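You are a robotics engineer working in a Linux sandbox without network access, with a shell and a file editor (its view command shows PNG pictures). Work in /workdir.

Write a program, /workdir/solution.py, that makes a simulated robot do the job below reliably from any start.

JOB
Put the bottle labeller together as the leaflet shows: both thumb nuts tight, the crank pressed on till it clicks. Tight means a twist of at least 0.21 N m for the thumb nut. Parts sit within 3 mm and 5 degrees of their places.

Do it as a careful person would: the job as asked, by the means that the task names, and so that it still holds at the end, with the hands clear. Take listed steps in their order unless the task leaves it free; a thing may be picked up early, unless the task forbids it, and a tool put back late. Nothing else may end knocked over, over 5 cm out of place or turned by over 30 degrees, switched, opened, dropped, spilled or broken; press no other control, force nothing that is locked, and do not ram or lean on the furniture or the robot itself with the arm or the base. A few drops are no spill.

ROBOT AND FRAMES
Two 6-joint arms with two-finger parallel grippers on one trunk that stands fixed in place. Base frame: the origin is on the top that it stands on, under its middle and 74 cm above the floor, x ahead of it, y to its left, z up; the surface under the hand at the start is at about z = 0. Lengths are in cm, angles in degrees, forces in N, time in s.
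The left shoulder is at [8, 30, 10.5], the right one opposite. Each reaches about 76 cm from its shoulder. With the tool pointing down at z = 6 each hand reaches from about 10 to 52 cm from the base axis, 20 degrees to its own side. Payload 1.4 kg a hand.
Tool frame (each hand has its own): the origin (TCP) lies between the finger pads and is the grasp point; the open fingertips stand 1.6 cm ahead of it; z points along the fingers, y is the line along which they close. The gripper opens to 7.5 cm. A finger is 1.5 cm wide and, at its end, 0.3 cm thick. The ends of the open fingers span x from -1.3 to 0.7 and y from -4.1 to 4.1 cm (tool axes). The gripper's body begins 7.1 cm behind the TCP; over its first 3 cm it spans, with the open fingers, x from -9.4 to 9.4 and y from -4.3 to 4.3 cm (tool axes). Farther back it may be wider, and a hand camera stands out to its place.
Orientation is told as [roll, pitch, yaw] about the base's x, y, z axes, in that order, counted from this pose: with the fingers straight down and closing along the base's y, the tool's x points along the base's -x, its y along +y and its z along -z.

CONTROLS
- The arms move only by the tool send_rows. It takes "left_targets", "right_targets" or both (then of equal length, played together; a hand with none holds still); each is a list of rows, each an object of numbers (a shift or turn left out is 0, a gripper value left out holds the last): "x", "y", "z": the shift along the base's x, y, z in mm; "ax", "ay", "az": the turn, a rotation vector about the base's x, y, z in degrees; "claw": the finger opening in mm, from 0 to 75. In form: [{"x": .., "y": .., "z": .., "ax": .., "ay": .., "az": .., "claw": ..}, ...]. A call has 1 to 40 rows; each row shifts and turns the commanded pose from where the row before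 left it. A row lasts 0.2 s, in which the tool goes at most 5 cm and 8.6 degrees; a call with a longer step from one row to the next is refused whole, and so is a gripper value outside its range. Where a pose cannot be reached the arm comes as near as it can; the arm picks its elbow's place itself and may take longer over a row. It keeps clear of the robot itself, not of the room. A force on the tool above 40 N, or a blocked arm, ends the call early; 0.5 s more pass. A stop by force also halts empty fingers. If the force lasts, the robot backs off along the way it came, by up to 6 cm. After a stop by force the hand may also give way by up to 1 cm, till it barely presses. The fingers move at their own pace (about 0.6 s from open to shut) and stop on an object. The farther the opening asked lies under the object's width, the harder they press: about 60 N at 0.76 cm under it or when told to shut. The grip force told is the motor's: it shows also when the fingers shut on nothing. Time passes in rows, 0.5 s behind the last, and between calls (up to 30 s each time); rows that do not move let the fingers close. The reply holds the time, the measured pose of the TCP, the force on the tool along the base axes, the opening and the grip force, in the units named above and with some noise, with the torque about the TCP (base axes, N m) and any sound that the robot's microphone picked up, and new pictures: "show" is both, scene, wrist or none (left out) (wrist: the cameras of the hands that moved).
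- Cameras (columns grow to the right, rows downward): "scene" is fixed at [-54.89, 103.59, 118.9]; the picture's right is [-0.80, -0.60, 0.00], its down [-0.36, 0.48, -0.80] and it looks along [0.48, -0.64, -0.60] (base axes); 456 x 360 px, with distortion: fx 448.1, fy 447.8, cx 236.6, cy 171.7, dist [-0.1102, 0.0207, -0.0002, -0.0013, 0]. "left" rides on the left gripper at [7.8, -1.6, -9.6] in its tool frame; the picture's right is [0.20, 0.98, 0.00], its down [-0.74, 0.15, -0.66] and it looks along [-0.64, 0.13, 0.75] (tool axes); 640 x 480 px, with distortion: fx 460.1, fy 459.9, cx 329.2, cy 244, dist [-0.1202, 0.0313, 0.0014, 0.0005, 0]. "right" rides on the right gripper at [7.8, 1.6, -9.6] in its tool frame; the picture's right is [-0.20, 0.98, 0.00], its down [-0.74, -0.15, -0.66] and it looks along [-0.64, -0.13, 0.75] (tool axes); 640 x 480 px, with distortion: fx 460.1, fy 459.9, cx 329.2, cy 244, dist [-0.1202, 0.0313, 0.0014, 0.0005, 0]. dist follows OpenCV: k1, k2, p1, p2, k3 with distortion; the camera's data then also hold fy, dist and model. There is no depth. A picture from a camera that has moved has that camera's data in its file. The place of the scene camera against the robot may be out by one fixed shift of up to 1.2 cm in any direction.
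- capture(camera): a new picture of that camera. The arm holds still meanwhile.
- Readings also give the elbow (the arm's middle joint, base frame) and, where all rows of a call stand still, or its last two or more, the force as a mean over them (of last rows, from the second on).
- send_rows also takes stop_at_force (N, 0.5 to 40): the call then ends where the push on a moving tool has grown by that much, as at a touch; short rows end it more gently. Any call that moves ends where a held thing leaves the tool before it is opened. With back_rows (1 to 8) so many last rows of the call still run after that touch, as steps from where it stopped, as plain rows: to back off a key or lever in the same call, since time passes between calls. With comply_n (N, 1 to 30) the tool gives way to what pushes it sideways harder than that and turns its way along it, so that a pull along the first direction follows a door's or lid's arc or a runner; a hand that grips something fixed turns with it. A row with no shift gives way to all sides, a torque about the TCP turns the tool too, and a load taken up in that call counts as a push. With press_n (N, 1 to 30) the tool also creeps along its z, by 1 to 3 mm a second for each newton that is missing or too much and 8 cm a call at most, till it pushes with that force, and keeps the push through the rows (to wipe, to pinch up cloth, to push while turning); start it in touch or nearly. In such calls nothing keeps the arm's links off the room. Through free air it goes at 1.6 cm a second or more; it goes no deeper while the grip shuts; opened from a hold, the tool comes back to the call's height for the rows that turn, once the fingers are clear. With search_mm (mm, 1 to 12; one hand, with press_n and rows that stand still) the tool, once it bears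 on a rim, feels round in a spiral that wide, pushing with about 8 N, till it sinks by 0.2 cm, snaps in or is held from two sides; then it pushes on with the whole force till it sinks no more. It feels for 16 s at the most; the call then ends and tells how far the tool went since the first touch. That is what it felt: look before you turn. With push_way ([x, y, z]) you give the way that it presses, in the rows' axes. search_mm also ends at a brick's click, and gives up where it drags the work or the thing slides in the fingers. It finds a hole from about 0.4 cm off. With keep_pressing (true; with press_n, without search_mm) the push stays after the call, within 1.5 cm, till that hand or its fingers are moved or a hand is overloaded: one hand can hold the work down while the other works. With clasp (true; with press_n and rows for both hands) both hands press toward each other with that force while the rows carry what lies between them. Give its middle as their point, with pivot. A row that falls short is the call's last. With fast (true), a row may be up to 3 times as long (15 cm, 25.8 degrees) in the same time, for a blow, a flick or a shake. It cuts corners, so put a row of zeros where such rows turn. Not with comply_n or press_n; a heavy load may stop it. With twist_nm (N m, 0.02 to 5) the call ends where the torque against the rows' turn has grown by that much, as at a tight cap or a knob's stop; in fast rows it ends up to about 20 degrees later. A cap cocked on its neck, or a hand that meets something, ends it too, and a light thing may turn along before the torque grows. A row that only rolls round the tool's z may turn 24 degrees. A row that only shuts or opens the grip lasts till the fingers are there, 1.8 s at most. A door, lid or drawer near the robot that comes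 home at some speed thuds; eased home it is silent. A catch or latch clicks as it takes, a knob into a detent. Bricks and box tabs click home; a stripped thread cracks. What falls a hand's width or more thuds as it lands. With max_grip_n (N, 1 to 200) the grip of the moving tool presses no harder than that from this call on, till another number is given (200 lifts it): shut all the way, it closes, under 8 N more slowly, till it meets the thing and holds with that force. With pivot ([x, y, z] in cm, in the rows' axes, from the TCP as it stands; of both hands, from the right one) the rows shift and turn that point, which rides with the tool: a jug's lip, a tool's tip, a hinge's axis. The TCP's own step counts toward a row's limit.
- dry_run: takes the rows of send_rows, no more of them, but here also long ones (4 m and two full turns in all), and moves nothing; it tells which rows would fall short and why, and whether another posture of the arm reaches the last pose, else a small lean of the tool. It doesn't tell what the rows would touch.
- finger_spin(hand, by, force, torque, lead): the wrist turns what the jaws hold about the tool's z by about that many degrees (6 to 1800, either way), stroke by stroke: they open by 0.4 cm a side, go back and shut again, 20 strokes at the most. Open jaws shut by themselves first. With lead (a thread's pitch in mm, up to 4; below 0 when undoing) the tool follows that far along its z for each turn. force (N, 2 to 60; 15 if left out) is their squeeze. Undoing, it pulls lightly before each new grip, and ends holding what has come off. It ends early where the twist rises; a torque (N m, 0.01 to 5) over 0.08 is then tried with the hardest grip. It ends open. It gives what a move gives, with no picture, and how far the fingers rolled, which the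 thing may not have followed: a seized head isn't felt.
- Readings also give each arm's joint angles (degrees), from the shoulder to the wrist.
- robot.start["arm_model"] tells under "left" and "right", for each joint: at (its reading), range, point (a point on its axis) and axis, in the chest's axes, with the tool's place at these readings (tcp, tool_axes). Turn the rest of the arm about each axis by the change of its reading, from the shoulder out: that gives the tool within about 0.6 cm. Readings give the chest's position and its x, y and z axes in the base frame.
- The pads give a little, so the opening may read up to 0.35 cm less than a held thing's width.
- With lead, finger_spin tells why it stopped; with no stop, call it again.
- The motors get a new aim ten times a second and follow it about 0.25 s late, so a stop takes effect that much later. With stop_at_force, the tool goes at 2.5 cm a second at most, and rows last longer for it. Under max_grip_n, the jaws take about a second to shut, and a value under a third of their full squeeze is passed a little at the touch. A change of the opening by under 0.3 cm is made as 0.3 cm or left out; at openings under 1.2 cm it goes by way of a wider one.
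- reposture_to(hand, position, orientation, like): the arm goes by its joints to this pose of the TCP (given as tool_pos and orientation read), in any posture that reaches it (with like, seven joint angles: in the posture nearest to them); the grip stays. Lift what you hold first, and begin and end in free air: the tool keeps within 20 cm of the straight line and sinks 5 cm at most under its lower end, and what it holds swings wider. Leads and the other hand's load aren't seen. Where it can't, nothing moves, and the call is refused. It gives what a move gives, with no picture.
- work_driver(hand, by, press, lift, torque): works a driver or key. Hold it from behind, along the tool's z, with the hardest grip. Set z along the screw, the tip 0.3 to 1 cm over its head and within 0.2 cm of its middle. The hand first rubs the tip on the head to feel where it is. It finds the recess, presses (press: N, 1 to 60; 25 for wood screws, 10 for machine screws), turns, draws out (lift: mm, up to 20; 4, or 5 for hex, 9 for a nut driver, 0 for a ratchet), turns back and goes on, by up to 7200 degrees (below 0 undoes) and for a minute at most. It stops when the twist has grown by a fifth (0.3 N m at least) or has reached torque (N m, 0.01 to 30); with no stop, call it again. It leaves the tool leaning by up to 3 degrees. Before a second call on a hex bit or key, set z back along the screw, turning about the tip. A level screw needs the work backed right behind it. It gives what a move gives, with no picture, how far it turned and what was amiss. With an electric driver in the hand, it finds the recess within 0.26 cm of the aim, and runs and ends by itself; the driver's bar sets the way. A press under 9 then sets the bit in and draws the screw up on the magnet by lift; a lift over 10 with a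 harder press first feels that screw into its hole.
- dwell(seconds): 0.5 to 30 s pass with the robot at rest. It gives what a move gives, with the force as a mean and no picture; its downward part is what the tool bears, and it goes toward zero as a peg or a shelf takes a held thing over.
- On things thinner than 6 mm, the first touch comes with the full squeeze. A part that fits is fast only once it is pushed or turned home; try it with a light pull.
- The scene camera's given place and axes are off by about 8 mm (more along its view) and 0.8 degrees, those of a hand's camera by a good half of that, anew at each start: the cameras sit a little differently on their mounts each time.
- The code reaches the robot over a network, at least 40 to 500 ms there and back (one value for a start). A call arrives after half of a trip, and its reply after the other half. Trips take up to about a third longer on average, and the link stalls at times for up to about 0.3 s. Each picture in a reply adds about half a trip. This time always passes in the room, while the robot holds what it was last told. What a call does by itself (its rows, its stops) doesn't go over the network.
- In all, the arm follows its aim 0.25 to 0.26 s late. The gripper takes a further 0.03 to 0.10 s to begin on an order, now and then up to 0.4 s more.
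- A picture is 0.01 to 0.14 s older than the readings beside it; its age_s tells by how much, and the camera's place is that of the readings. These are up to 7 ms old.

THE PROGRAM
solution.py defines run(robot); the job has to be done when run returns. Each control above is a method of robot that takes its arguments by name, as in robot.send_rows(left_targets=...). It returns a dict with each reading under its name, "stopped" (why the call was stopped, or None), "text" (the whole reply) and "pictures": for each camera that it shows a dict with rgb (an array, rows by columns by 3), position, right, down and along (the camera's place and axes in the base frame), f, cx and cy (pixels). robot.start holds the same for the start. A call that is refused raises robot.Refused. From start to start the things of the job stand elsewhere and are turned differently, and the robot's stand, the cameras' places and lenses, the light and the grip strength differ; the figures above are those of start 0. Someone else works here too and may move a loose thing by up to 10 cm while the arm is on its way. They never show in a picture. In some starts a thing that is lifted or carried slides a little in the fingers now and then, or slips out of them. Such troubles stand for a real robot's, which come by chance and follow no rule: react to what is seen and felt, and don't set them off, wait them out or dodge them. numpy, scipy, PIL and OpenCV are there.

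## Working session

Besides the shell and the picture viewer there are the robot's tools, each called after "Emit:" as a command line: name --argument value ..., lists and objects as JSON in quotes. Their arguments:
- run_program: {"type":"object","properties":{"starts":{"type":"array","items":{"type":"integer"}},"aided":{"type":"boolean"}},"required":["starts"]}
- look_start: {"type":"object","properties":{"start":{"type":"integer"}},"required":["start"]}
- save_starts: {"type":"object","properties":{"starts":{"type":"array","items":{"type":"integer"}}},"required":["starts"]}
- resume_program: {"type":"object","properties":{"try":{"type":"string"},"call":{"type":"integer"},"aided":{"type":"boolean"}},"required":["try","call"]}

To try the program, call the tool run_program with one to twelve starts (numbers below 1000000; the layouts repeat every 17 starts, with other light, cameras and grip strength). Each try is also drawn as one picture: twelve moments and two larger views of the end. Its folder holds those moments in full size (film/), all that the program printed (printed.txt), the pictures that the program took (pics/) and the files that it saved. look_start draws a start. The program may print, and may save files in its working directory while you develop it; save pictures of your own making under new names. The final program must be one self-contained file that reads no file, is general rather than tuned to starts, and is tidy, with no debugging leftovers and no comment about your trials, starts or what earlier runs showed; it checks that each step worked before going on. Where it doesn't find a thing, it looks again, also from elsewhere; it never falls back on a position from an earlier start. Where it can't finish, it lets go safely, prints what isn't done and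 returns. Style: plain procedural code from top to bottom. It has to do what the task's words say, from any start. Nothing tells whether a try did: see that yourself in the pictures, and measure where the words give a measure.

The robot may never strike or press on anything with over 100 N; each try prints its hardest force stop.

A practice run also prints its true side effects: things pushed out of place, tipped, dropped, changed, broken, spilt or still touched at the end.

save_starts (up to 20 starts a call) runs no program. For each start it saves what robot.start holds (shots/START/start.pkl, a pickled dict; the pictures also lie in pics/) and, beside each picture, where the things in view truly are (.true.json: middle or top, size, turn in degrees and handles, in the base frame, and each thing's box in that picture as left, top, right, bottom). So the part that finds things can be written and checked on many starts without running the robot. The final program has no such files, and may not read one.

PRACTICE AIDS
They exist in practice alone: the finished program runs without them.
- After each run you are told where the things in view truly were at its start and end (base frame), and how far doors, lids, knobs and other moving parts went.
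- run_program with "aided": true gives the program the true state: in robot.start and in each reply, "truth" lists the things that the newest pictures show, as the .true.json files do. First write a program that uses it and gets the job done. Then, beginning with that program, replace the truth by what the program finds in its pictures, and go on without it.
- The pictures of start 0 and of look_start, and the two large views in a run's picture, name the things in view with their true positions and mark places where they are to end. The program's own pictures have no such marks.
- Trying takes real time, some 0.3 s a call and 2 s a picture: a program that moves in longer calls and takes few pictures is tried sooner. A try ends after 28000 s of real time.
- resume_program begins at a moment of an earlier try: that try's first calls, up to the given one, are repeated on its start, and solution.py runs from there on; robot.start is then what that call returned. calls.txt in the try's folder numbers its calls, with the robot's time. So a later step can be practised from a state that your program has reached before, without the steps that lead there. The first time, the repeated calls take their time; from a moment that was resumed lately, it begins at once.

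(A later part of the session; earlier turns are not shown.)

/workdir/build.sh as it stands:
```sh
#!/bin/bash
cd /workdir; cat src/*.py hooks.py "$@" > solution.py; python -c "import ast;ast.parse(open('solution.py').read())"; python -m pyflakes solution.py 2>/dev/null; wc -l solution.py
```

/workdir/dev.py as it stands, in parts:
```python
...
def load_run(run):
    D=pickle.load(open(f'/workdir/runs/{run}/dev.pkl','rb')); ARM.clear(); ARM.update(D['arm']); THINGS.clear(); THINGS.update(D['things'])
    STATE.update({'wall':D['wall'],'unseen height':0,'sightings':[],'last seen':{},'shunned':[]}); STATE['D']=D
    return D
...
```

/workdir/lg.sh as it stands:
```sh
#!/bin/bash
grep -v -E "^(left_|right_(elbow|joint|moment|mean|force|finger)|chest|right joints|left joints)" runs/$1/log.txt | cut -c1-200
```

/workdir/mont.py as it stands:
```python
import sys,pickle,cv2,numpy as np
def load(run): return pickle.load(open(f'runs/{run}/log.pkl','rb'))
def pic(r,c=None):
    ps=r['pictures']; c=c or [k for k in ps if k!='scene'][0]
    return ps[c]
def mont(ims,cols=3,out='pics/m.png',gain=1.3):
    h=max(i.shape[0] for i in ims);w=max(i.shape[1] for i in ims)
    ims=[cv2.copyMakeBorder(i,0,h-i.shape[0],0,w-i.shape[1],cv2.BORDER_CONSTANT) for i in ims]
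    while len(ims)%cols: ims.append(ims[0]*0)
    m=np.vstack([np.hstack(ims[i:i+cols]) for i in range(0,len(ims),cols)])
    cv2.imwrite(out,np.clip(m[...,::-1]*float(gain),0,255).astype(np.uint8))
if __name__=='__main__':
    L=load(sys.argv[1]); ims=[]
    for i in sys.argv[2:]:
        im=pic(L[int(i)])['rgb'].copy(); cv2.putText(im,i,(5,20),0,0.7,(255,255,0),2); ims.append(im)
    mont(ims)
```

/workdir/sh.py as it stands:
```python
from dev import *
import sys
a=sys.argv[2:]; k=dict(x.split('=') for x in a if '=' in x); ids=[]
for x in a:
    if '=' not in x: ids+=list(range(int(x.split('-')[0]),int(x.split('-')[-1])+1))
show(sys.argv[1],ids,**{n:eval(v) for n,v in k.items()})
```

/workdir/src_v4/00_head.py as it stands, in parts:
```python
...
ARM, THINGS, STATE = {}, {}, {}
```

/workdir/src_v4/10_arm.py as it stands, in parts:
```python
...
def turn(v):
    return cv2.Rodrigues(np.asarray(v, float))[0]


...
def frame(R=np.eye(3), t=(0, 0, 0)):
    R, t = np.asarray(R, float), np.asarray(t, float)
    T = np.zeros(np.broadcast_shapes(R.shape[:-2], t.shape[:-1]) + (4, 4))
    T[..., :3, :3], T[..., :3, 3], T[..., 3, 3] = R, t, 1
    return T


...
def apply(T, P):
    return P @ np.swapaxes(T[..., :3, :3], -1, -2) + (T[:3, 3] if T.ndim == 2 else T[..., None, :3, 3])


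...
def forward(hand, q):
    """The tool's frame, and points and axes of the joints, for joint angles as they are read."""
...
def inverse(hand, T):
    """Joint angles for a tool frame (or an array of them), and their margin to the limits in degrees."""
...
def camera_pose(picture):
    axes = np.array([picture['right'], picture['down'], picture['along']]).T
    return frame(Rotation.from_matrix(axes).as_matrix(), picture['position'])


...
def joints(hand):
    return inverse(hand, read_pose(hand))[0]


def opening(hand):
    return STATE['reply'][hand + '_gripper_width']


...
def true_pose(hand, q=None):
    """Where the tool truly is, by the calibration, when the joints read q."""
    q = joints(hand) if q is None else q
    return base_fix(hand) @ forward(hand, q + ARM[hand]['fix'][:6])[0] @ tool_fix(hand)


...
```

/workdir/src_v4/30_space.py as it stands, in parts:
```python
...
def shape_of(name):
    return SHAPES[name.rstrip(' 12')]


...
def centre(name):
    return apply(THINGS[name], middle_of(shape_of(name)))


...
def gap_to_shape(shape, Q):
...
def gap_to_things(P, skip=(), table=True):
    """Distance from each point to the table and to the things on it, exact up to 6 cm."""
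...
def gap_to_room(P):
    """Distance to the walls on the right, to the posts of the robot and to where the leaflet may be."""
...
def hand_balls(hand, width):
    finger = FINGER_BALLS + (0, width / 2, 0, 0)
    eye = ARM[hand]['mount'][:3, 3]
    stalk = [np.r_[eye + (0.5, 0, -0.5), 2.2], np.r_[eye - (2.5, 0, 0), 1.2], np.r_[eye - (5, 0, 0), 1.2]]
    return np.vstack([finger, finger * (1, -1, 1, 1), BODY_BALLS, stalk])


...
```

```bash
cd /workdir && ./build.sh && grep -E " locate guide.*score=0\.(3|4)" runs/01[47]_*/log.txt | cut -c1-130; echo; ./lg.sh 017_start317 | awk '$1>440 && $1<690' | grep -v -E " (over|follow|lower) " | cut -c1-170
```

```text
1952 solution.py
runs/014_start107/log.txt:1430   2435 locate guide roller 2 score=0.44 moved=[1.7 -0.3 1.0 0.0 -0.1 0.0] pic120
runs/017_start309/log.txt: 524   1138 locate guide roller 1 score=0.32 moved=[0.6 -0.7 -0.4 0.5 3.4 0.0] pic97
runs/017_start309/log.txt: 603   1310 locate guide roller 2 score=0.30 moved=[0.4 -1.1 3.0 -0.3 -2.3 -0.7] pic116
runs/017_start309/log.txt: 643   1414 locate guide roller 2 score=0.36 moved=[0.5 0.9 0.6 -0.0 -0.6 -0.2] pic136
runs/017_start309/log.txt: 706   1555 locate guide roller 2 score=0.32 moved=[4.0 0.9 1.0 6.4 -5.6 -2.2] pic157
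runs/017_start309/log.txt: 728   1615 locate guide roller 2 score=0.40 moved=[0.6 2.0 1.2 -1.2 -1.1 0.4] pic167
runs/017_start309/log.txt: 740   1644 locate guide roller 2 score=0.45 moved=[0.3 -0.9 1.6 -1.3 -0.5 0.6] pic170
runs/017_start309/log.txt: 751   1669 locate guide roller 2 score=0.35 moved=[-0.6 0.9 -0.5 -0.5 0.5 0.4] pic173
runs/017_start309/log.txt: 762   1692 locate guide roller 2 score=0.38 moved=[-0.0 -0.1 -0.8 1.3 -0.5 -0.9] pic176

 456    991 pinned guide roller 1 free=0.62 score=0.60 off=[0.06 0.11 0.00]
 456    991 locate guide roller 1 score=0.60 moved=[-0.6 0.6 -1.8 -0.3 0.7 -0.0] pic83
 456    991 check guide roller 1 beside=0.03 over=0.01 lean=0.08
 456    991 mount guide roller 2 real=783.61
 462   1011 locate guide roller 2 score=0.65 moved=[1.6 -3.1 1.3 -0.0 0.3 -0.2] pic86
 462   1011 check guide roller 2 beside=37.66 over=-2.75 lean=89.20
 462   1011 plan guide roller 2 hand=right final=False costs=[1.23 0.73 2.29] tilts=[41.19 52.00] at=[46.67 -56.32 1.34]
 467   1023 approach guide roller 2 score=0.71 moved=[-0.2 -0.3 -1.1 0.0 -0.0 -0.0] pic89
 474   1031 closed guide roller 2 width=2.08 off=[0.18 0.00 0.07] force=52.90
 475   1033 trouble  text=no free way for the right hand | None
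 486   1057 mount guide roller 2 real=824.38
 495   1082 locate guide roller 2 score=0.23 moved=[0.3 -1.6 -3.0 -0.2 2.8 -2.2] pic90
 509   1112 search guide roller 2 score=0.70 at=[43.86 -56.34 1.34]
 515   1127 locate guide roller 2 score=0.66 moved=[-0.0 -0.7 0.5 -0.0 0.4 -0.5] pic100
 515   1127 check guide roller 2 beside=37.40 over=-2.66 lean=89.67
 515   1127 plan guide roller 2 hand=right final=False costs=[3.01 0.73 2.29] tilts=[40.75 52.00] at=[46.35 -56.20 1.43]
 520   1138 approach guide roller 2 score=0.73 moved=[-0.4 -1.3 -1.5 -0.0 0.0 -0.0] pic103
 527   1146 closed guide roller 2 width=2.08 off=[0.08 0.00 0.05] force=52.60
 528   1148 trouble  text=no free way for the right hand | None
 538   1172 mount guide roller 2 real=886.15
 547   1192 locate guide roller 2 score=0.14 moved=[-0.0 -0.1 -1.4 0.1 -0.9 -0.4] pic104
 561   1226 search guide roller 2 score=0.70 at=[48.79 -56.08 1.43]
 567   1243 locate guide roller 2 score=0.73 moved=[-0.6 -0.3 -1.0 0.1 -0.9 0.2] pic114
 567   1243 check guide roller 2 beside=37.43 over=-2.77 lean=88.73
 567   1243 plan guide roller 2 hand=right final=False costs=[5.33 0.73 2.29] tilts=[41.64 52.00] at=[46.24 -56.29 1.31]
 572   1258 approach guide roller 2 score=0.68 moved=[-0.2 -0.9 -0.7 0.0 -0.0 -0.1] pic117
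 579   1266 closed guide roller 2 width=2.08 off=[0.16 0.00 0.03] force=52.70
 580   1268 trouble  text=no free way for the right hand | None
 590   1292 mount guide roller 2 real=952.32
 599   1313 locate guide roller 2 score=0.16 moved=[-0.6 -2.0 -1.3 -0.2 2.4 -0.9] pic118
 613   1337 search guide roller 2 score=0.70 at=[48.42 -55.96 1.35]
 615   1342 resync right off=[-30.8 7.0 -0.7 3.1 10.3 -0.1]
 617   1347 resync right off=[32.3 -8.3 4.7 -7.9 -2.5 -7.2]
 619   1355 locate guide roller 2 score=0.62 moved=[0.2 -2.8 0.2 -0.1 1.2 -1.2] pic128
 619   1355 check guide roller 2 beside=37.40 over=-2.76 lean=89.70
 619   1355 plan guide roller 2 hand=right final=False costs=[7.17 0.73 2.29] tilts=[40.15 52.00] at=[45.95 -56.41 1.33]
 624   1369 approach guide roller 2 score=0.69 moved=[-0.1 -0.1 -0.7 -0.0 0.1 0.1] pic131
 631   1377 closed guide roller 2 width=2.08 off=[0.11 0.00 0.02] force=52.90
 632   1379 trouble  text=no free way for the right hand | None
 643   1404 mount guide roller 2 real=1019.50
 649   1413 resync right off=[-14.1 2.8 0.4 0.3 5.5 -0.1]
 651   1419 locate guide roller 2 score=0.15 moved=[2.0 -1.3 -0.5 0.2 -3.9 -2.7] pic132
 655   1425 resync right off=[11.8 -3.7 1.0 0.4 -4.7 -1.3]
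 666   1453 search guide roller 2 score=0.73 at=[48.38 -57.21 1.40]
 672   1471 locate guide roller 2 score=0.60 moved=[0.5 0.7 -1.3 -0.0 -0.3 -0.2] pic142
 672   1471 check guide roller 2 beside=37.70 over=-2.86 lean=88.62
 672   1471 plan guide roller 2 hand=right final=False costs=[1.44 0.37 2.77] tilts=[22.10 15.00] at=[45.97 -56.74 1.23]
 677   1482 approach guide roller 2 score=0.70 moved=[-1.3 -2.7 0.3 0.0 0.1 -0.1] pic145
 684   1490 closed guide roller 2 width=2.08 off=[0.02 0.00 -0.06] force=52.80
 688   1501 load guide roller 2 share=0.73 count=76 all=[0.73 0.20 0.27 0.22 0.22 0.35 0.53 0.35] moved=[-0.2 0.2 1.3 -0.1 1.7 -0.2] pic146
```

```bash
cd /workdir && cat > t38.py <<'EOF'
from dev import *
import sys
def at_call(D,n):
    e=D['log'][n-1]; assert e['n']==n
    r=[x['reply'] for x in D['log'][:n] if 'right_tool_pos' in x['reply']][-1]; STATE['reply']=r
    for h in ARM: ARM[h]['aim']=D['log'][min(n,len(D['log'])-1)]['aim'][h]
    p=[p for p in D['pics'] if p['call']<=n][-1]; THINGS.clear(); THINGS.update(p['things']); return r
def parts(hand,q,width,load=None):
    balls=hand_balls(hand,width); P=apply(true_pose(hand,q),balls[:,:3]); _,links,axes=forward(hand,q); out={}
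    out['room']=(gap_to_room(P)-balls[:,3]).min()
    for n,T in THINGS.items(): out[n]=(gap_to_shape(shape_of(n),apply(inv(T),P))-balls[:,3]).min()
    out['table']=(P[:,2]-balls[:,3]).min()
    m=np.array([links[3],links[4]-6*axes[4]]); out['motors room']=gap_to_room(m).min()-4.8; out['motors things']=gap_to_things(m).min()-4.8
    return {k:round(float(v),1) for k,v in out.items() if v<4}
if __name__=='__main__':
    D=load_run(sys.argv[1]); hand=sys.argv[2]; print('wall',STATE['wall'])
    for n in map(int,sys.argv[3:]):
        r=at_call(D,n); q=joints(hand); print(n,D['log'][n-1]['control'],'q',np.degrees(q).round(),'aim',np.degrees(ARM[hand]['aim']).round(),'tcp',true_pose(hand)[:3,3].round(1),'z',true_pose(hand)[:3,2].round(2),'F',r[hand+'_force'],parts(hand,q,opening(hand)))
        print('    links',forward(hand,q)[1][2:5].round(1).tolist(),'cam',(true_pose(hand)@ARM[hand]['mount'])[:3,3].round(1))
EOF
python t38.py 017_start317 right 474 475 612 614 615 616 617 618 647 648 649 653 654 655 1198 1199 1200 1202 1203; python sh.py 017_start317 89 126 127 128 129 130 cols=3 allthings=True
```

```text
wall -62.40492900108119
474 send_rows q [-36.  18. 114.   3. -15. -45.] aim [-37.  19. 114.   2. -15. -44.] tcp [ 44.6 -56.2   2.4] z [ 0.64 -0.16 -0.75] F [-0.8, 1.1, 1.8] {'room': 2.7, 'right board': 1.1, 'holders': 0.9, 'press roller': 1.9, 'peel plate': 0.6, 'guide roller 2': -0.1, 'table': 0.5, 'motors room': 2.7}
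    links [[14.2, -36.0, 35.6], [32.1, -49.3, 23.9], [36.4, -52.4, 18.8]] cam [ 32.4 -55.    4. ]
475 send_rows q [-37.  17. 111.   9. -15. -45.] aim [-37.  16. 110.   9. -15. -44.] tcp [ 44.1 -55.9   3.8] z [ 0.62 -0.14 -0.77] F [0.8, -0.2, -1.3] {'room': 2.8, 'right board': 1.7, 'holders': 1.9, 'press roller': 1.8, 'peel plate': 2.0, 'guide roller 2': 0.3, 'table': 1.9, 'motors room': 2.6}
    links [[13.7, -35.6, 35.8], [32.3, -49.4, 25.8], [36.4, -52.5, 20.4]] cam [ 31.9 -54.7   5.8]
612 send_rows q [ -7.  39.  58.  71.  38. -91.] aim [ -7.  40.  58.  71.  39. -91.] tcp [ 50.7 -49.9  15.4] z [-0.02 -0.61 -0.79] F [-2.6, 0.6, -0.6] {'motors things': 2.8}
    links [[24.6, -32.3, 31.0], [49.4, -35.3, 33.9], [51.0, -35.5, 26.6]] cam [ 47.7 -50.3  27.4]
614 send_rows q [ -12.   58.   44.   73.   36. -106.] aim [ -13.   59.   42.   84.   35. -106.] tcp [ 53.4 -54.4   6.4] z [-0.16 -0.55 -0.82] F [-6.0, 0.5, -1.9] {}
    links [[29.7, -35.2, 24.7], [54.3, -40.6, 25.5], [55.0, -40.8, 18.2]] cam [ 53.8 -56.   18.7]
615 capture q [ -12.   58.   44.   73.   36. -106.] aim [ -12.   58.   44.   73.   36. -106.] tcp [ 53.4 -54.4   6.4] z [-0.16 -0.55 -0.82] F [-6.0, 0.5, -1.9] {'guide roller 2': 3.4}
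    links [[29.7, -35.2, 24.7], [54.3, -40.6, 25.5], [55.0, -40.8, 18.2]] cam [ 53.8 -56.   18.7]
616 send_rows q [-23.  37.  72.  56.  10. -44.] aim [-20.  43.  63.  56.  18. -35.] tcp [ 44.9 -52.7   4.8] z [ 0.05 -0.21 -0.98] F [2.1, -2.2, 1.9] {'right board': 1.6, 'holders': 2.8, 'guide roller 2': 1.6, 'table': 2.3}
    links [[22.6, -37.0, 31.5], [45.8, -46.7, 28.9], [47.5, -47.4, 21.7]] cam [ 36.2 -51.5  13.5]
617 capture q [-23.  37.  72.  56.  10. -44.] aim [-23.  37.  72.  56.  10. -44.] tcp [ 44.9 -52.7   4.8] z [ 0.05 -0.21 -0.98] F [2.1, -2.2, 1.9] {'right board': 1.6, 'holders': 2.8, 'guide roller 2': 1.6, 'table': 2.3}
    links [[22.6, -37.0, 31.5], [45.8, -46.7, 28.9], [47.5, -47.4, 21.7]] cam [ 36.2 -51.5  13.5]
618 send_rows q [-29.   7. 120.   7.  13.  88.] aim [-30.   8. 119.   8.  11.  87.] tcp [ 46.3 -51.1   6.8] z [ 0.42 -0.49 -0.77] F [-3.1, 1.0, -0.1] {'right board': 2.6, 'holders': 3.4, 'peel plate': 2.6, 'table': 3.1}
    links [[10.8, -32.6, 36.7], [31.1, -43.6, 26.7], [35.7, -46.1, 21.5]] cam [ 48.5 -41.   13.6]
647 capture q [-28.  34.  66.  56.  -2. -57.] aim [-28.  35.  66.  57.  -1. -57.] tcp [ 46.9 -55.3   9.4] z [ 0.27 -0.1  -0.96] F [0.6, -1.1, 1.1] {'room': 2.0, 'guide roller 2': 3.3, 'motors room': 3.6}
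    links [[20.7, -38.0, 32.4], [42.9, -50.0, 33.9], [45.5, -51.4, 27.2]] cam [ 36.6 -56.5  16.2]
648 send_rows q [-14.  51.  41.  73.  34. -16.] aim [-14.  53.  38.  79.  35. -16.] tcp [ 49.7 -51.7  10.6] z [-0.03 -0.56 -0.83] F [-6.2, -0.1, -3.2] {}
    links [[27.8, -35.4, 27.2], [51.8, -41.4, 32.3], [53.7, -41.9, 25.2]] cam [ 41.9 -44.6  17.2]
649 capture q [-14.  51.  41.  73.  34. -16.] aim [-14.  51.  41.  73.  34. -16.] tcp [ 49.7 -51.7  10.6] z [-0.03 -0.56 -0.83] F [-6.2, -0.1, -3.2] {}
    links [[27.8, -35.4, 27.2], [51.8, -41.4, 32.3], [53.7, -41.9, 25.2]] cam [ 41.9 -44.6  17.2]
653 capture q [-11.  17.  87.  67.  35. -74.] aim [-12.  18.  84.  66.  32. -74.] tcp [ 38.7 -49.6  16. ] z [-0.1  -0.55 -0.83] F [2.6, -0.7, 0.9] {}
    links [[15.7, -31.8, 35.7], [40.5, -36.6, 35.4], [41.6, -36.8, 28.1]] cam [ 34.3 -49.5  27.5]
654 send_rows q [-28.  -0. 103.  55.  17. -38.] aim [-29.  -1. 103.  52.  15. -37.] tcp [ 30.1 -50.6  14. ] z [ 0.08 -0.37 -0.93] F [0.9, 0.7, 1.8] {}
    links [[7.6, -30.8, 36.9], [29.9, -42.6, 37.4], [32.3, -43.9, 30.5]] cam [ 21.2 -46.4  21.6]
655 capture q [-28.  -0. 103.  55.  17. -38.] aim [-28.  -0. 103.  55.  17. -38.] tcp [ 30.1 -50.6  14. ] z [ 0.08 -0.37 -0.93] F [0.9, 0.7, 1.8] {}
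    links [[7.6, -30.8, 36.9], [29.9, -42.6, 37.4], [32.3, -43.9, 30.5]] cam [ 21.2 -46.4  21.6]
1198 capture q [-10.  38.  67.  57.  12. -13.] aim [-10.  39.  67.  57.  12. -13.] tcp [ 50.  -42.3   6.1] z [ 0.14 -0.23 -0.96] F [1.2, -0.1, 0.6] {'leaflet': 2.4, 'crank': 3.7, 'table': 3.6, 'motors things': 3.1}
    links [[24.1, -33.1, 31.3], [48.9, -37.3, 30.6], [51.1, -37.7, 23.6]] cam [ 40.8 -38.5  13.4]
1199 send_rows q [-21.  51.  42.  74. -11. -62.] aim [-21.  52.  41.  80. -11. -62.] tcp [ 52.1 -48.5   7.2] z [ 0.19  0.14 -0.97] F [-4.8, 2.9, -2.4] {'crank': 3.8}
    links [[26.9, -38.1, 27.2], [50.0, -47.0, 32.3], [51.7, -47.6, 25.1]] cam [ 43.2 -53.4  14.2]
1200 capture q [-21.  51.  42.  74. -11. -62.] aim [-21.  51.  42.  74. -11. -62.] tcp [ 52.1 -48.5   7.2] z [ 0.19  0.14 -0.97] F [-4.8, 2.9, -2.4] {'crank': 3.8}
    links [[26.9, -38.1, 27.2], [50.0, -47.0, 32.3], [51.7, -47.6, 25.1]] cam [ 43.2 -53.4  14.2]
1202 capture q [-27.  19.  96.  51.  -1.  94.] aim [-26.  29.  78.  64.   2.  94.] tcp [ 44.3 -44.3   6.4] z [ 0.11 -0.04 -0.99] F [2.1, -2.2, 0.6] {'right board': 3.5, 'crank': 3.0}
    links [[15.5, -34.8, 35.5], [37.5, -46.1, 30.7], [39.1, -46.9, 23.5]] cam [ 49.1 -38.2  16. ]
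1203 send_rows q [-27.  19.  96.  51.  -0.  94.] aim [-27.  19.  96.  51.  -0.  94.] tcp [ 44.2 -44.4   6.4] z [ 0.11 -0.05 -0.99] F [1.1, -1.0, -0.4] {'right board': 3.7, 'crank': 2.5}
    links [[15.5, -34.8, 35.5], [37.5, -46.0, 30.7], [39.1, -46.9, 23.5]] cam [ 49.1 -38.2  15.9]
```

View /workdir/pics/m.png

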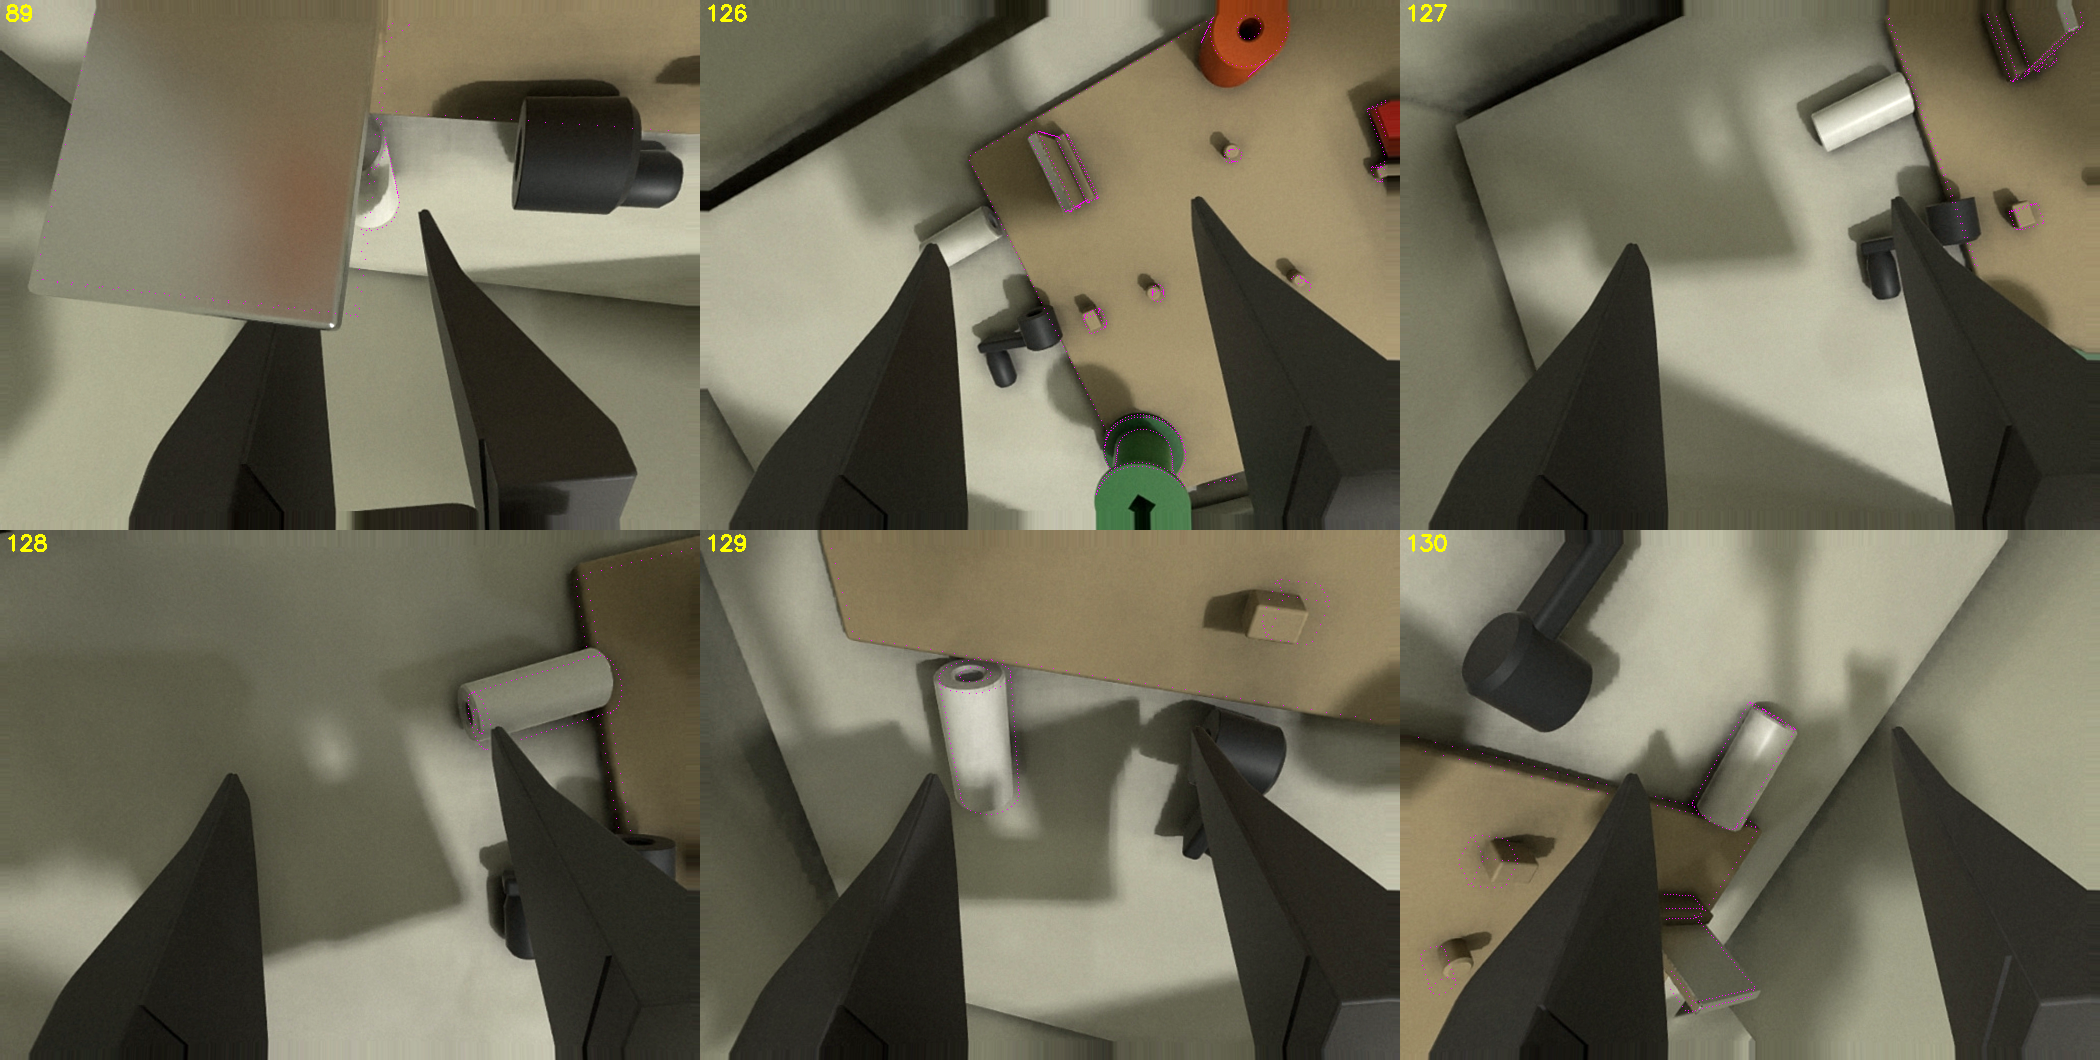

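```bash
cd /workdir && python - <<'EOF'
from t38 import *
D=load_run('017_start317')
for n in (612,614,616,648,654,1199,1202):
    r=at_call(D,n); print(n,r['right_joint angles'],np.degrees(joints('right')).round(1),'aim',np.degrees(D['log'][n]['aim']['right']).round(1),r['right_force'],r['right_moment'],r['stopped'],len(D['log'][n-1]['args']['right_targets']))
# all big lags over all runs
for d in sorted(glob.glob('runs/01[47]_*')):
    D=load_run(d[5:]); L=D['log']
    for i,e in enumerate(L[:-1]):
        for h in ARM:
            if e['control']=='send_rows' and h+'_targets' in e['args'] and len(e['args'][h+'_targets'])>8 and len(e['args'][h+'_targets'])<40 and not e['reply']['stopped']:
                STATE['reply']=e['reply']; q=joints(h); lag=np.degrees(L[i+1]['aim'][h]-q)
                if abs(lag).max()>4.5: print(d[-7:],e['n'],h,'q',np.degrees(q).round(),'lag',lag.round(),e['reply'][h+'_force'],'tcp',true_pose(h)[:3,3].round())
EOF
python -c "
from PIL import Image; im=Image.open('/workdir/runs/017_start317/pics/000_scene.png'); im.resize((im.width*3,im.height*3),Image.BICUBIC).save('/workdir/pics/m.png')"
```

```text
612 [-7.0, 39.3, 0.0, 57.8, 70.8, 128.3, -90.7] [ -7.   39.2  58.   70.6  38.3 -90.8] aim [ -7.   39.6  57.8  70.5  38.6 -90.8] [-2.6, 0.6, -0.6] [0.01, -0.06, 0.01] None 10
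614 [-12.4, 57.6, 0.0, 44.1, 72.7, 126.0, -106.0] [ -12.4   57.5   44.3   72.6   36.  -106.1] aim [ -12.6   58.8   42.3   83.9   35.5 -106.2] [-6.0, 0.5, -1.9] [-0.16, -0.52, -0.02] None 9
616 [-22.8, 37.5, 0.0, 72.2, 55.6, 100.4, -43.8] [-22.8  37.4  72.2  55.5  10.5 -43.8] aim [-20.1  43.3  62.8  55.8  18.3 -34.8] [2.1, -2.2, 1.9] [0.09, 0.11, 0.03] None 21
648 [-14.0, 50.8, 0.0, 41.2, 72.6, 124.0, -16.0] [-14.   50.8  41.3  72.5  34.  -16. ] aim [-13.8  53.1  37.9  79.1  35.2 -15.8] [-6.2, -0.1, -3.2] [-0.03, -0.2, -0.02] None 11
654 [-27.9, -0.5, 0.0, 103.1, 55.3, 107.2, -38.2] [-27.9  -0.5 103.2  55.3  17.3 -38.2] aim [-28.8  -0.9 103.1  52.2  14.8 -37.1] [0.9, 0.7, 1.8] [-0.02, -0.02, 0.0] None 15
1199 [-21.1, 50.8, 0.0, 41.3, 73.7, 79.0, -62.1] [-21.1  50.7  41.5  73.6 -11.  -62.2] aim [-21.3  51.6  40.8  80.  -11.3 -62.2] [-4.8, 2.9, -2.4] [-0.12, -0.32, -0.05] None 13Traceback (most recent call last):
  File "<stdin>", line 4, in <module>
KeyError: 'right_targets'
```

View /workdir/pics/m.png

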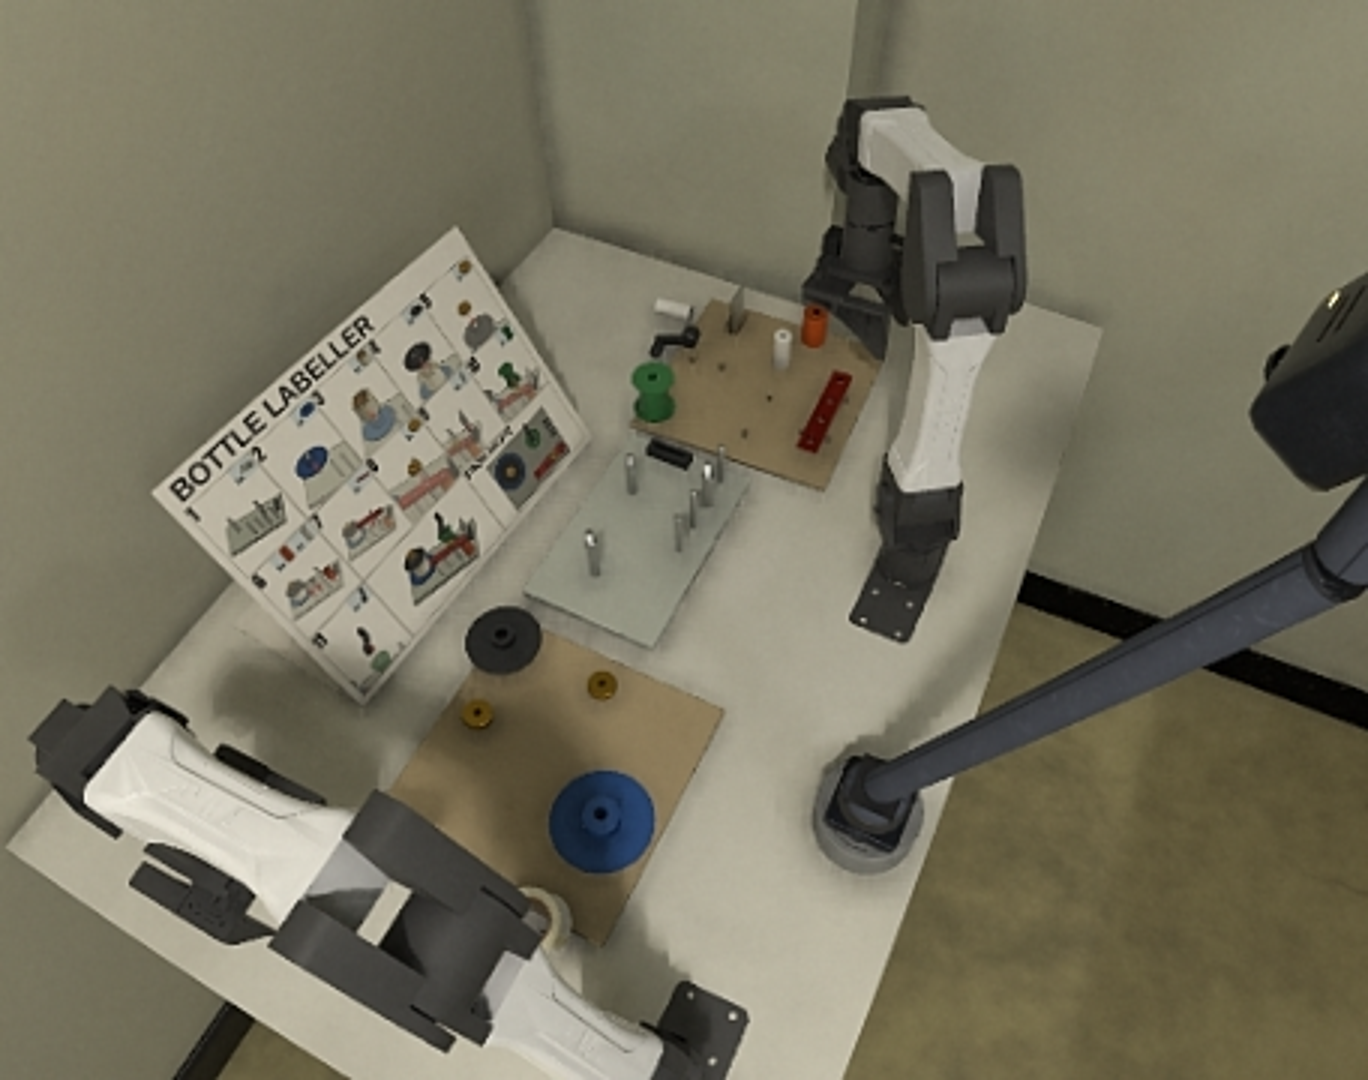

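```bash
cd /workdir && cat > t39.py <<'EOF'
from t38 import *
rows=[]
for d in sorted(glob.glob('runs/01[47]_*')):
    D=load_run(d[5:]); L=D['log']; pics={p['call']:p for p in D['pics']}
    for i,e in enumerate(L[:-1]):
        for h in ARM:
            if e['control']=='send_rows' and h+'_targets' in e['args'] and L[i+1]['control']=='capture' and not e['reply']['stopped']:
                STATE['reply']=e['reply']; q=joints(h); lag=np.degrees(L[i+1]['aim'][h]-q); p=pics[L[i+1]['n']]
                qp=inverse(h,camera_pose(p['picture'])@inv(ARM[h]['told']))[0]
                rows.append(np.r_[np.degrees(q),lag,np.degrees(qp-q)])
                if abs(lag).max()>4.5: print(d[-7:],e['n'],h,'q',np.degrees(q).round(),'lag',lag.round(),'pic-q',np.degrees(qp-q).round(1),e['reply'][h+'_force'],'tcp',true_pose(h)[:3,3].round())
R=np.array(rows); print(len(R)); print('lag pct',np.percentile(abs(R[:,6:12]),[50,90,99],axis=0))
S=R[(R[:,2]<55)&(R[:,3]+R[:,9]>62)]; print(S[np.argsort(S[:,2])][:,[1,2,3,4,5,7,8,9]].round(1)[:50])
EOF
python t39.py
```

```text
tart316 490 right q [-69. -35. 147.  56. -27. -69.] lag [-2.  3. -2.  1. -1. -5.] pic-q [-0.1  0.   0.  -0.2 -0.1 -0. ] [0.2, 0.2, 1.1] tcp [ 15. -42.   5.]
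tart316 538 right q [-31. -44. 154.  40. -37.  34.] lag [-3.  1. -1.  1. -3. -5.] pic-q [-0.1 -0.2  0.2 -0.  -0.1 -0. ] [-0.3, 1.1, 0.0] tcp [ 25. -28.   8.]
tart316 611 right q [-59. -14. 135.  77. -52.   2.] lag [-2.  1. -1.  2. -1. -5.] pic-q [-0.1  0.   0.1 -0.  -0.  -0.2] [0.5, -0.3, -0.7] tcp [ 23. -32.  14.]
tart316 621 right q [-15. -24. 146.  40. -43.  18.] lag [-3.  1. -1.  2. -2. -5.] pic-q [-0.1 -0.1  0.2 -0.1 -0.1 -0.1] [-0.9, 0.8, 0.0] tcp [ 26. -23.   8.]
tart316 693 right q [  1. -20. 119.  62. -26. -55.] lag [-2.  1. -1.  3. -2. -5.] pic-q [-0.   0.1 -0.   0.1 -0.  -0.1] [-0.6, 0.3, -0.7] tcp [ 29. -26.  14.]
tart316 696 right q [  1. -19. 119.  62. -26. -56.] lag [-2.  1. -1.  3. -1. -5.] pic-q [-0.  -0.   0.1 -0.   0.1  0. ] [-1.0, -0.2, -0.4] tcp [ 29. -26.  13.]
tart317 614 right q [ -12.   58.   44.   73.   36. -106.] lag [-0.  1. -2. 11. -1. -0.] pic-q [ 0.   0.1 -0.4  0.2 -0.1  0. ] [-6.0, 0.5, -1.9] tcp [ 53. -54.   6.]
tart317 616 right q [-23.  37.  72.  56.  10. -44.] lag [ 3.  6. -9.  0.  8.  9.] pic-q [ 0.  -0.1  0.1 -0.1 -0.   0. ] [2.1, -2.2, 1.9] tcp [ 45. -53.   5.]
tart317 648 right q [-14.  51.  41.  73.  34. -16.] lag [ 0.  2. -3.  7.  1.  0.] pic-q [ 0.  -0.1  0.4 -0.3  0.  -0. ] [-6.2, -0.1, -3.2] tcp [ 50. -52.  11.]
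tart317 650 right q [ -15.   41.   67.   67.   29. -108.] lag [ -1.   4. -10.   5.  -4.   1.] pic-q [-0.  -0.  -0.   0.1 -0.1 -0. ] [1.4, -0.5, 0.8] tcp [ 48. -53.   8.]
tart317 1199 right q [-21.  51.  42.  74. -11. -62.] lag [-0.  1. -1.  6. -0. -0.] pic-q [-0.  -0.1  0.1 -0.1 -0.   0. ] [-4.8, 2.9, -2.4] tcp [ 52. -49.   7.]
tart317 1201 right q [-27.  19.  96.  51.  -1.  94.] lag [  1.  10. -18.  13.   3.   1.] pic-q [ 0.   0.  -0.1  0.1  0.2  0.1] [2.1, -2.2, 0.6] tcp [ 44. -44.   6.]
2860
lag pct [[0.24 0.44 0.41 0.31 0.32 0.36]
 [0.69 0.99 1.06 0.9  0.67 1.01]
 [1.78 1.69 2.14 2.19 1.48 3.19]]
[[  51.9   35.6   84.7  -20.4   57.4   -0.1    1.4   -0.7]
 [  50.    37.3   82.5    0.7  108.8    0.     1.3   -1.1]
 [  51.7   37.4   83.1    9.3   -6.4    0.1   -0.1    0.2]
 [  51.    39.    80.7    9.1  111.4    0.1    0.7   -0.6]
 [  46.3   40.1   82.4    9.9   29.5    0.5    0.2   -0.5]
 [  50.8   40.3   81.1  -16.8   59.3    0.4   -0.3    0.4]
 [  51.1   40.9   82.   -10.5  -52.     1.    -0.8    0.5]
 [  40.2   41.3   76.     1.6  113.5    1.2   -1.4    0.4]
 [  50.8   41.3   72.5   34.   -16.     2.3   -3.5    6.6]
 [  50.7   41.5   73.6  -11.   -62.2    0.9   -0.7    6.4]
 [  48.6   41.6   81.8  -14.6 -109.9    0.4    0.5   -0.1]
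 [  51.7   42.1   79.9  -15.3    7.2    1.4   -2.     1.4]
 [  45.    42.3   80.5  -14.4  104.     0.4    1.2   -0.9]
 [  41.3   42.6   80.4   -0.9  -86.8    0.7   -0.5    0.1]
 [  60.6   43.2   79.    45.6  -80.7   -0.1    1.1   -0.3]
 [  38.    43.4   80.5    4.9  -93.8    1.1   -2.1    1.1]
 [  47.8   44.2   74.8   10.1  111.6    0.1    0.5   -0.2]
 [  57.5   44.3   72.6   36.  -106.1    1.3   -2.    11.3]
 [  47.6   45.1   79.1    3.7   92.7    0.2    1.    -0.8]
 [  45.6   45.5   75.    19.8  -32.8   -0.2    1.6   -0.9]
 [  48.9   46.4   78.3  -33.2   60.1   -0.2    1.3   -0.7]
 [  33.4   46.4   71.4   18.9   97.9    0.7   -0.     0.1]
 [  46.5   46.5   76.8    9.6  106.9   -0.9    0.2   -0.3]
 [  41.4   46.9   71.8   -3.6   -0.7    0.     0.9   -1.1]
 [  37.6   47.    82.4    6.5 -101.5    1.1   -1.8    1.5]
 [  44.3   47.4   79.2    9.5 -103.6    0.3    0.1   -0.1]
 [  42.    47.7   75.2    9.9   30.     0.9   -1.1    0.6]
 [  50.9   47.8   76.8    6.5  105.     0.6   -1.1    0.4]
 [  45.    48.    78.4   10.1  -44.3    1.3   -1.1    0.5]
 [  53.    48.5   82.    34.1  -73.     0.4    0.4   -0.4]
 [  34.5   48.6   77.5   33.6  -93.1    0.4    0.     2.8]
 [  39.4   49.    73.9   18.3 -100.1   -1.2    1.2   -1. ]
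 [  41.9   49.1   78.3    3.7   94.6   -0.9    0.5   -0.7]
 [  38.9   49.3   69.1   -1.9   -3.8    0.7    0.3   -0.6]
 [  37.6   49.5   68.7    4.6   10.6    0.6   -1.     0.6]
 [  35.1   49.6   81.7   -3.5  111.4    0.9   -1.5    1.3]
 [  41.1   50.2   69.3   -3.7   -0.7   -0.8    1.    -1.1]
 [  47.3   50.3   78.    30.3   15.4    0.4    0.3   -0.1]
 [  47.3   50.3   78.7   32.1   14.4    0.4   -0.     0.3]
 [  44.    50.4   67.2  -12.1  -81.7    0.1    0.7   -0.1]
 [  42.5   50.5   82.3   18.4 -112.8    0.4   -0.1    0.3]
 [  45.1   50.5   73.1  -13.9   90.2    0.9   -0.6    0.6]
 [  44.2   50.6   70.6    4.6   -0.2    0.1    0.6   -0.5]
 [  43.2   50.6   83.3   44.5  -93.1    1.3   -1.2   -0.1]
 [  48.6   50.7   71.7   -3.4  -27.4    1.8   -2.3    0.9]
 [  39.    50.9   67.8   -2.    -4.2    0.3    0.5   -0.7]
 [  45.    51.1   82.3    7.2   57.4    1.4   -1.4    1. ]
 [  38.8   51.1   67.1   -2.9   -9.3    0.7   -1.1    0.5]
 [  38.1   51.1   66.7    5.9    9.6   -0.1    1.4   -1. ]
 [  38.2   51.1   67.7   -3.    -9.7   -1.7    2.9   -2.1]]
```

```bash
cd /workdir && python - <<'EOF'
from t38 import *
D=load_run('017_start317'); L=D['log']
print(L[613]['reply']['text'][:900])
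for n in (614,648,1199):
    q=L[n-1]['aim']['right']; T=forward('right',q)[0]; out=[]
    for row in L[n-1]['args']['right_targets']:
        T=frame(turn(np.radians([row['ax'],row['ay'],row['az']]))@T[:3,:3],T[:3,3]+np.array([row['x'],row['y'],row['z']])/10); out.append(np.degrees(inverse('right',T)[0]).round())
    print(n,np.array(out)[:,1:4].astype(int).tolist(), L[n-1]['reply']['time_s']-[x['reply']['time_s'] for x in L[:n-1] if 'time_s' in x['reply']][-1])
Q=np.array([e['reply']['right_joint angles'] for e in L if 'right_joint angles' in e['reply']]); print(np.sort(Q[:,4])[-30:]); print(Q[Q[:,4]>74][::8])
print(centre('leaflet'),apply(THINGS['leaflet'],np.array([[0,-21,0],[32.4,-21,0.]])))
EOF
```

```text
time_s: 1341.7
left_tool_pos: [25.49, 43.69, 26.72]
left_orientation: [0.1, -31.7, 34.9]
left_force: [-0.6, -0.4, 0.6]
left_moment: [0.02, 0.02, 0.01]
left_gripper_width: 7.49
left_finger_force: 0.1
left_joint angles: [-35.0, -17.9, 0.0, 88.4, 77.9, 90.0, -0.2]
left_elbow: [1.0, 26.49, 35.61]
right_tool_pos: [54.45, -54.14, 7.38]
right_orientation: [4.8, 36.1, 93.4]
right_force: [-6.0, 0.5, -1.9]
right_moment: [-0.16, -0.52, -0.02]
right_gripper_width: 7.46
right_finger_force: 0.0
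right_joint angles: [-12.4, 57.6, 0.0, 44.1, 72.7, 126.0, -106.0]
right_elbow: [29.7, -35.19, 24.58]
right joints allow a turn about the tool's z of: [10.0, -10.0]
chest position: [0.01, 0.02, 10.5]
chest axes: [[1.0, 0.0, 0.0], [0.0, 1.0, 0.0], [0.0, 0.0, 1.0]]
614 [[41, 56, 72], [43, 54, 74], [46, 51, 77], [48, 47, 80], [51, 44, 82], [54, 42, 84], [56, 42, 84], [58, 42, 84], [59, 42, 84]] 4.900000000000091
648 [[36, 64, 58], [37, 62, 60], [39, 60, 62], [41, 57, 64], [43, 54, 67], [45, 50, 69], [47, 47, 72], [49, 44, 74], [51, 42, 76], [52, 39, 78], [53, 38, 79]] 3.2000000000000455
1199 [[39, 66, 58], [40, 64, 60], [41, 62, 61], [42, 60, 63], [43, 58, 65], [44, 55, 67], [46, 53, 70], [47, 50, 72], [48, 48, 74], [49, 46, 76], [50, 44, 77], [51, 42, 79], [52, 41, 80]] 3.5
[79.4 79.4 79.8 79.8 79.9 79.9 80.  80.  80.1 80.3 80.6 81.  81.1 81.2 81.2 81.4 81.4 81.4 81.5 81.6 81.6 81.8 82.1 82.4 82.8 82.9 82.9 83.1 83.6 83.6]
[[ -21.9  -17.7    0.    88.4   78.2   90.5    0. ]
 [ -25.4  -19.5    0.   110.    79.8   88.9   68.7]
 [ -22.5  -17.9    0.    88.    78.2   89.7   -0.1]
 [ -22.4  -17.9    0.    87.9   78.2   89.7   -0.1]
 [ -22.3  -17.9    0.    87.9   78.2   89.7   -0.1]
 [ -22.3  -17.9    0.    87.9   78.2   89.7   -0.2]
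 [ -22.3  -17.9    0.    88.    78.2   89.7   -0.2]
 [ -22.3  -17.9    0.    88.    78.2   89.7   -0.2]
 [ -22.3  -17.9    0.    88.    78.2   89.7   -0.2]
 [ -22.3  -17.9    0.    88.    78.2   89.7   -0.2]
 [ -22.3  -18.     0.    88.    78.2   89.8   -0.2]
 [ -22.3  -18.     0.    88.    78.2   89.8   -0.2]
 [ -22.3  -18.     0.    88.    78.2   89.8   -0.2]
 [ -22.3  -18.     0.    88.    78.1   89.8   -0.2]
 [ -22.3  -18.     0.    88.    78.1   89.8   -0.2]
 [ -22.3  -18.     0.    88.    78.1   89.8   -0.2]
 [ -22.3  -18.     0.    88.    78.1   89.8   -0.2]
 [ -22.3  -18.     0.    88.    78.1   89.8   -0.2]
 [ -22.1  -17.4    0.    88.    77.9   90.    -0.4]
 [  22.1   11.8    0.    90.6   78.2   69.   -35.2]
 [ -22.7   20.9    0.    70.7   81.2   92.9 -109.1]
 [  -4.6    2.8    0.   110.7   74.4   80.1  -72. ]
 [  15.5   -3.4    0.   101.5   82.8  103.2   53.4]
 [ -22.   -18.4    0.    88.1   78.2   90.1    0.5]
 [  48.7   50.9    0.    46.8   77.    96.4  104.9]
 [  -6.9   -7.6    0.   105.2   81.6   87.9   92.8]
 [  53.   -14.3    0.   125.    76.4  121.5 -110.8]
 [ -84.3  -15.4    0.   133.9   76.4   46.4  104.6]
 [ -11.7   18.9    0.    68.2   75.8   77.1  111.6]
 [ -20.    30.9    0.    93.9   80.6   34.1   49.8]
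 [ -20.3   31.4    0.    95.4   76.8   35.1   51.1]
 [ -20.4   32.1    0.    96.9   74.7   34.5   51.6]
 [ -22.4  -17.2    0.    87.5   78.8   89.2    0.5]]
[ 57.24 -11.47  13.28] [[ 45.46 -31.38   0.31]
 [ 64.4  -33.3   26.53]]
```

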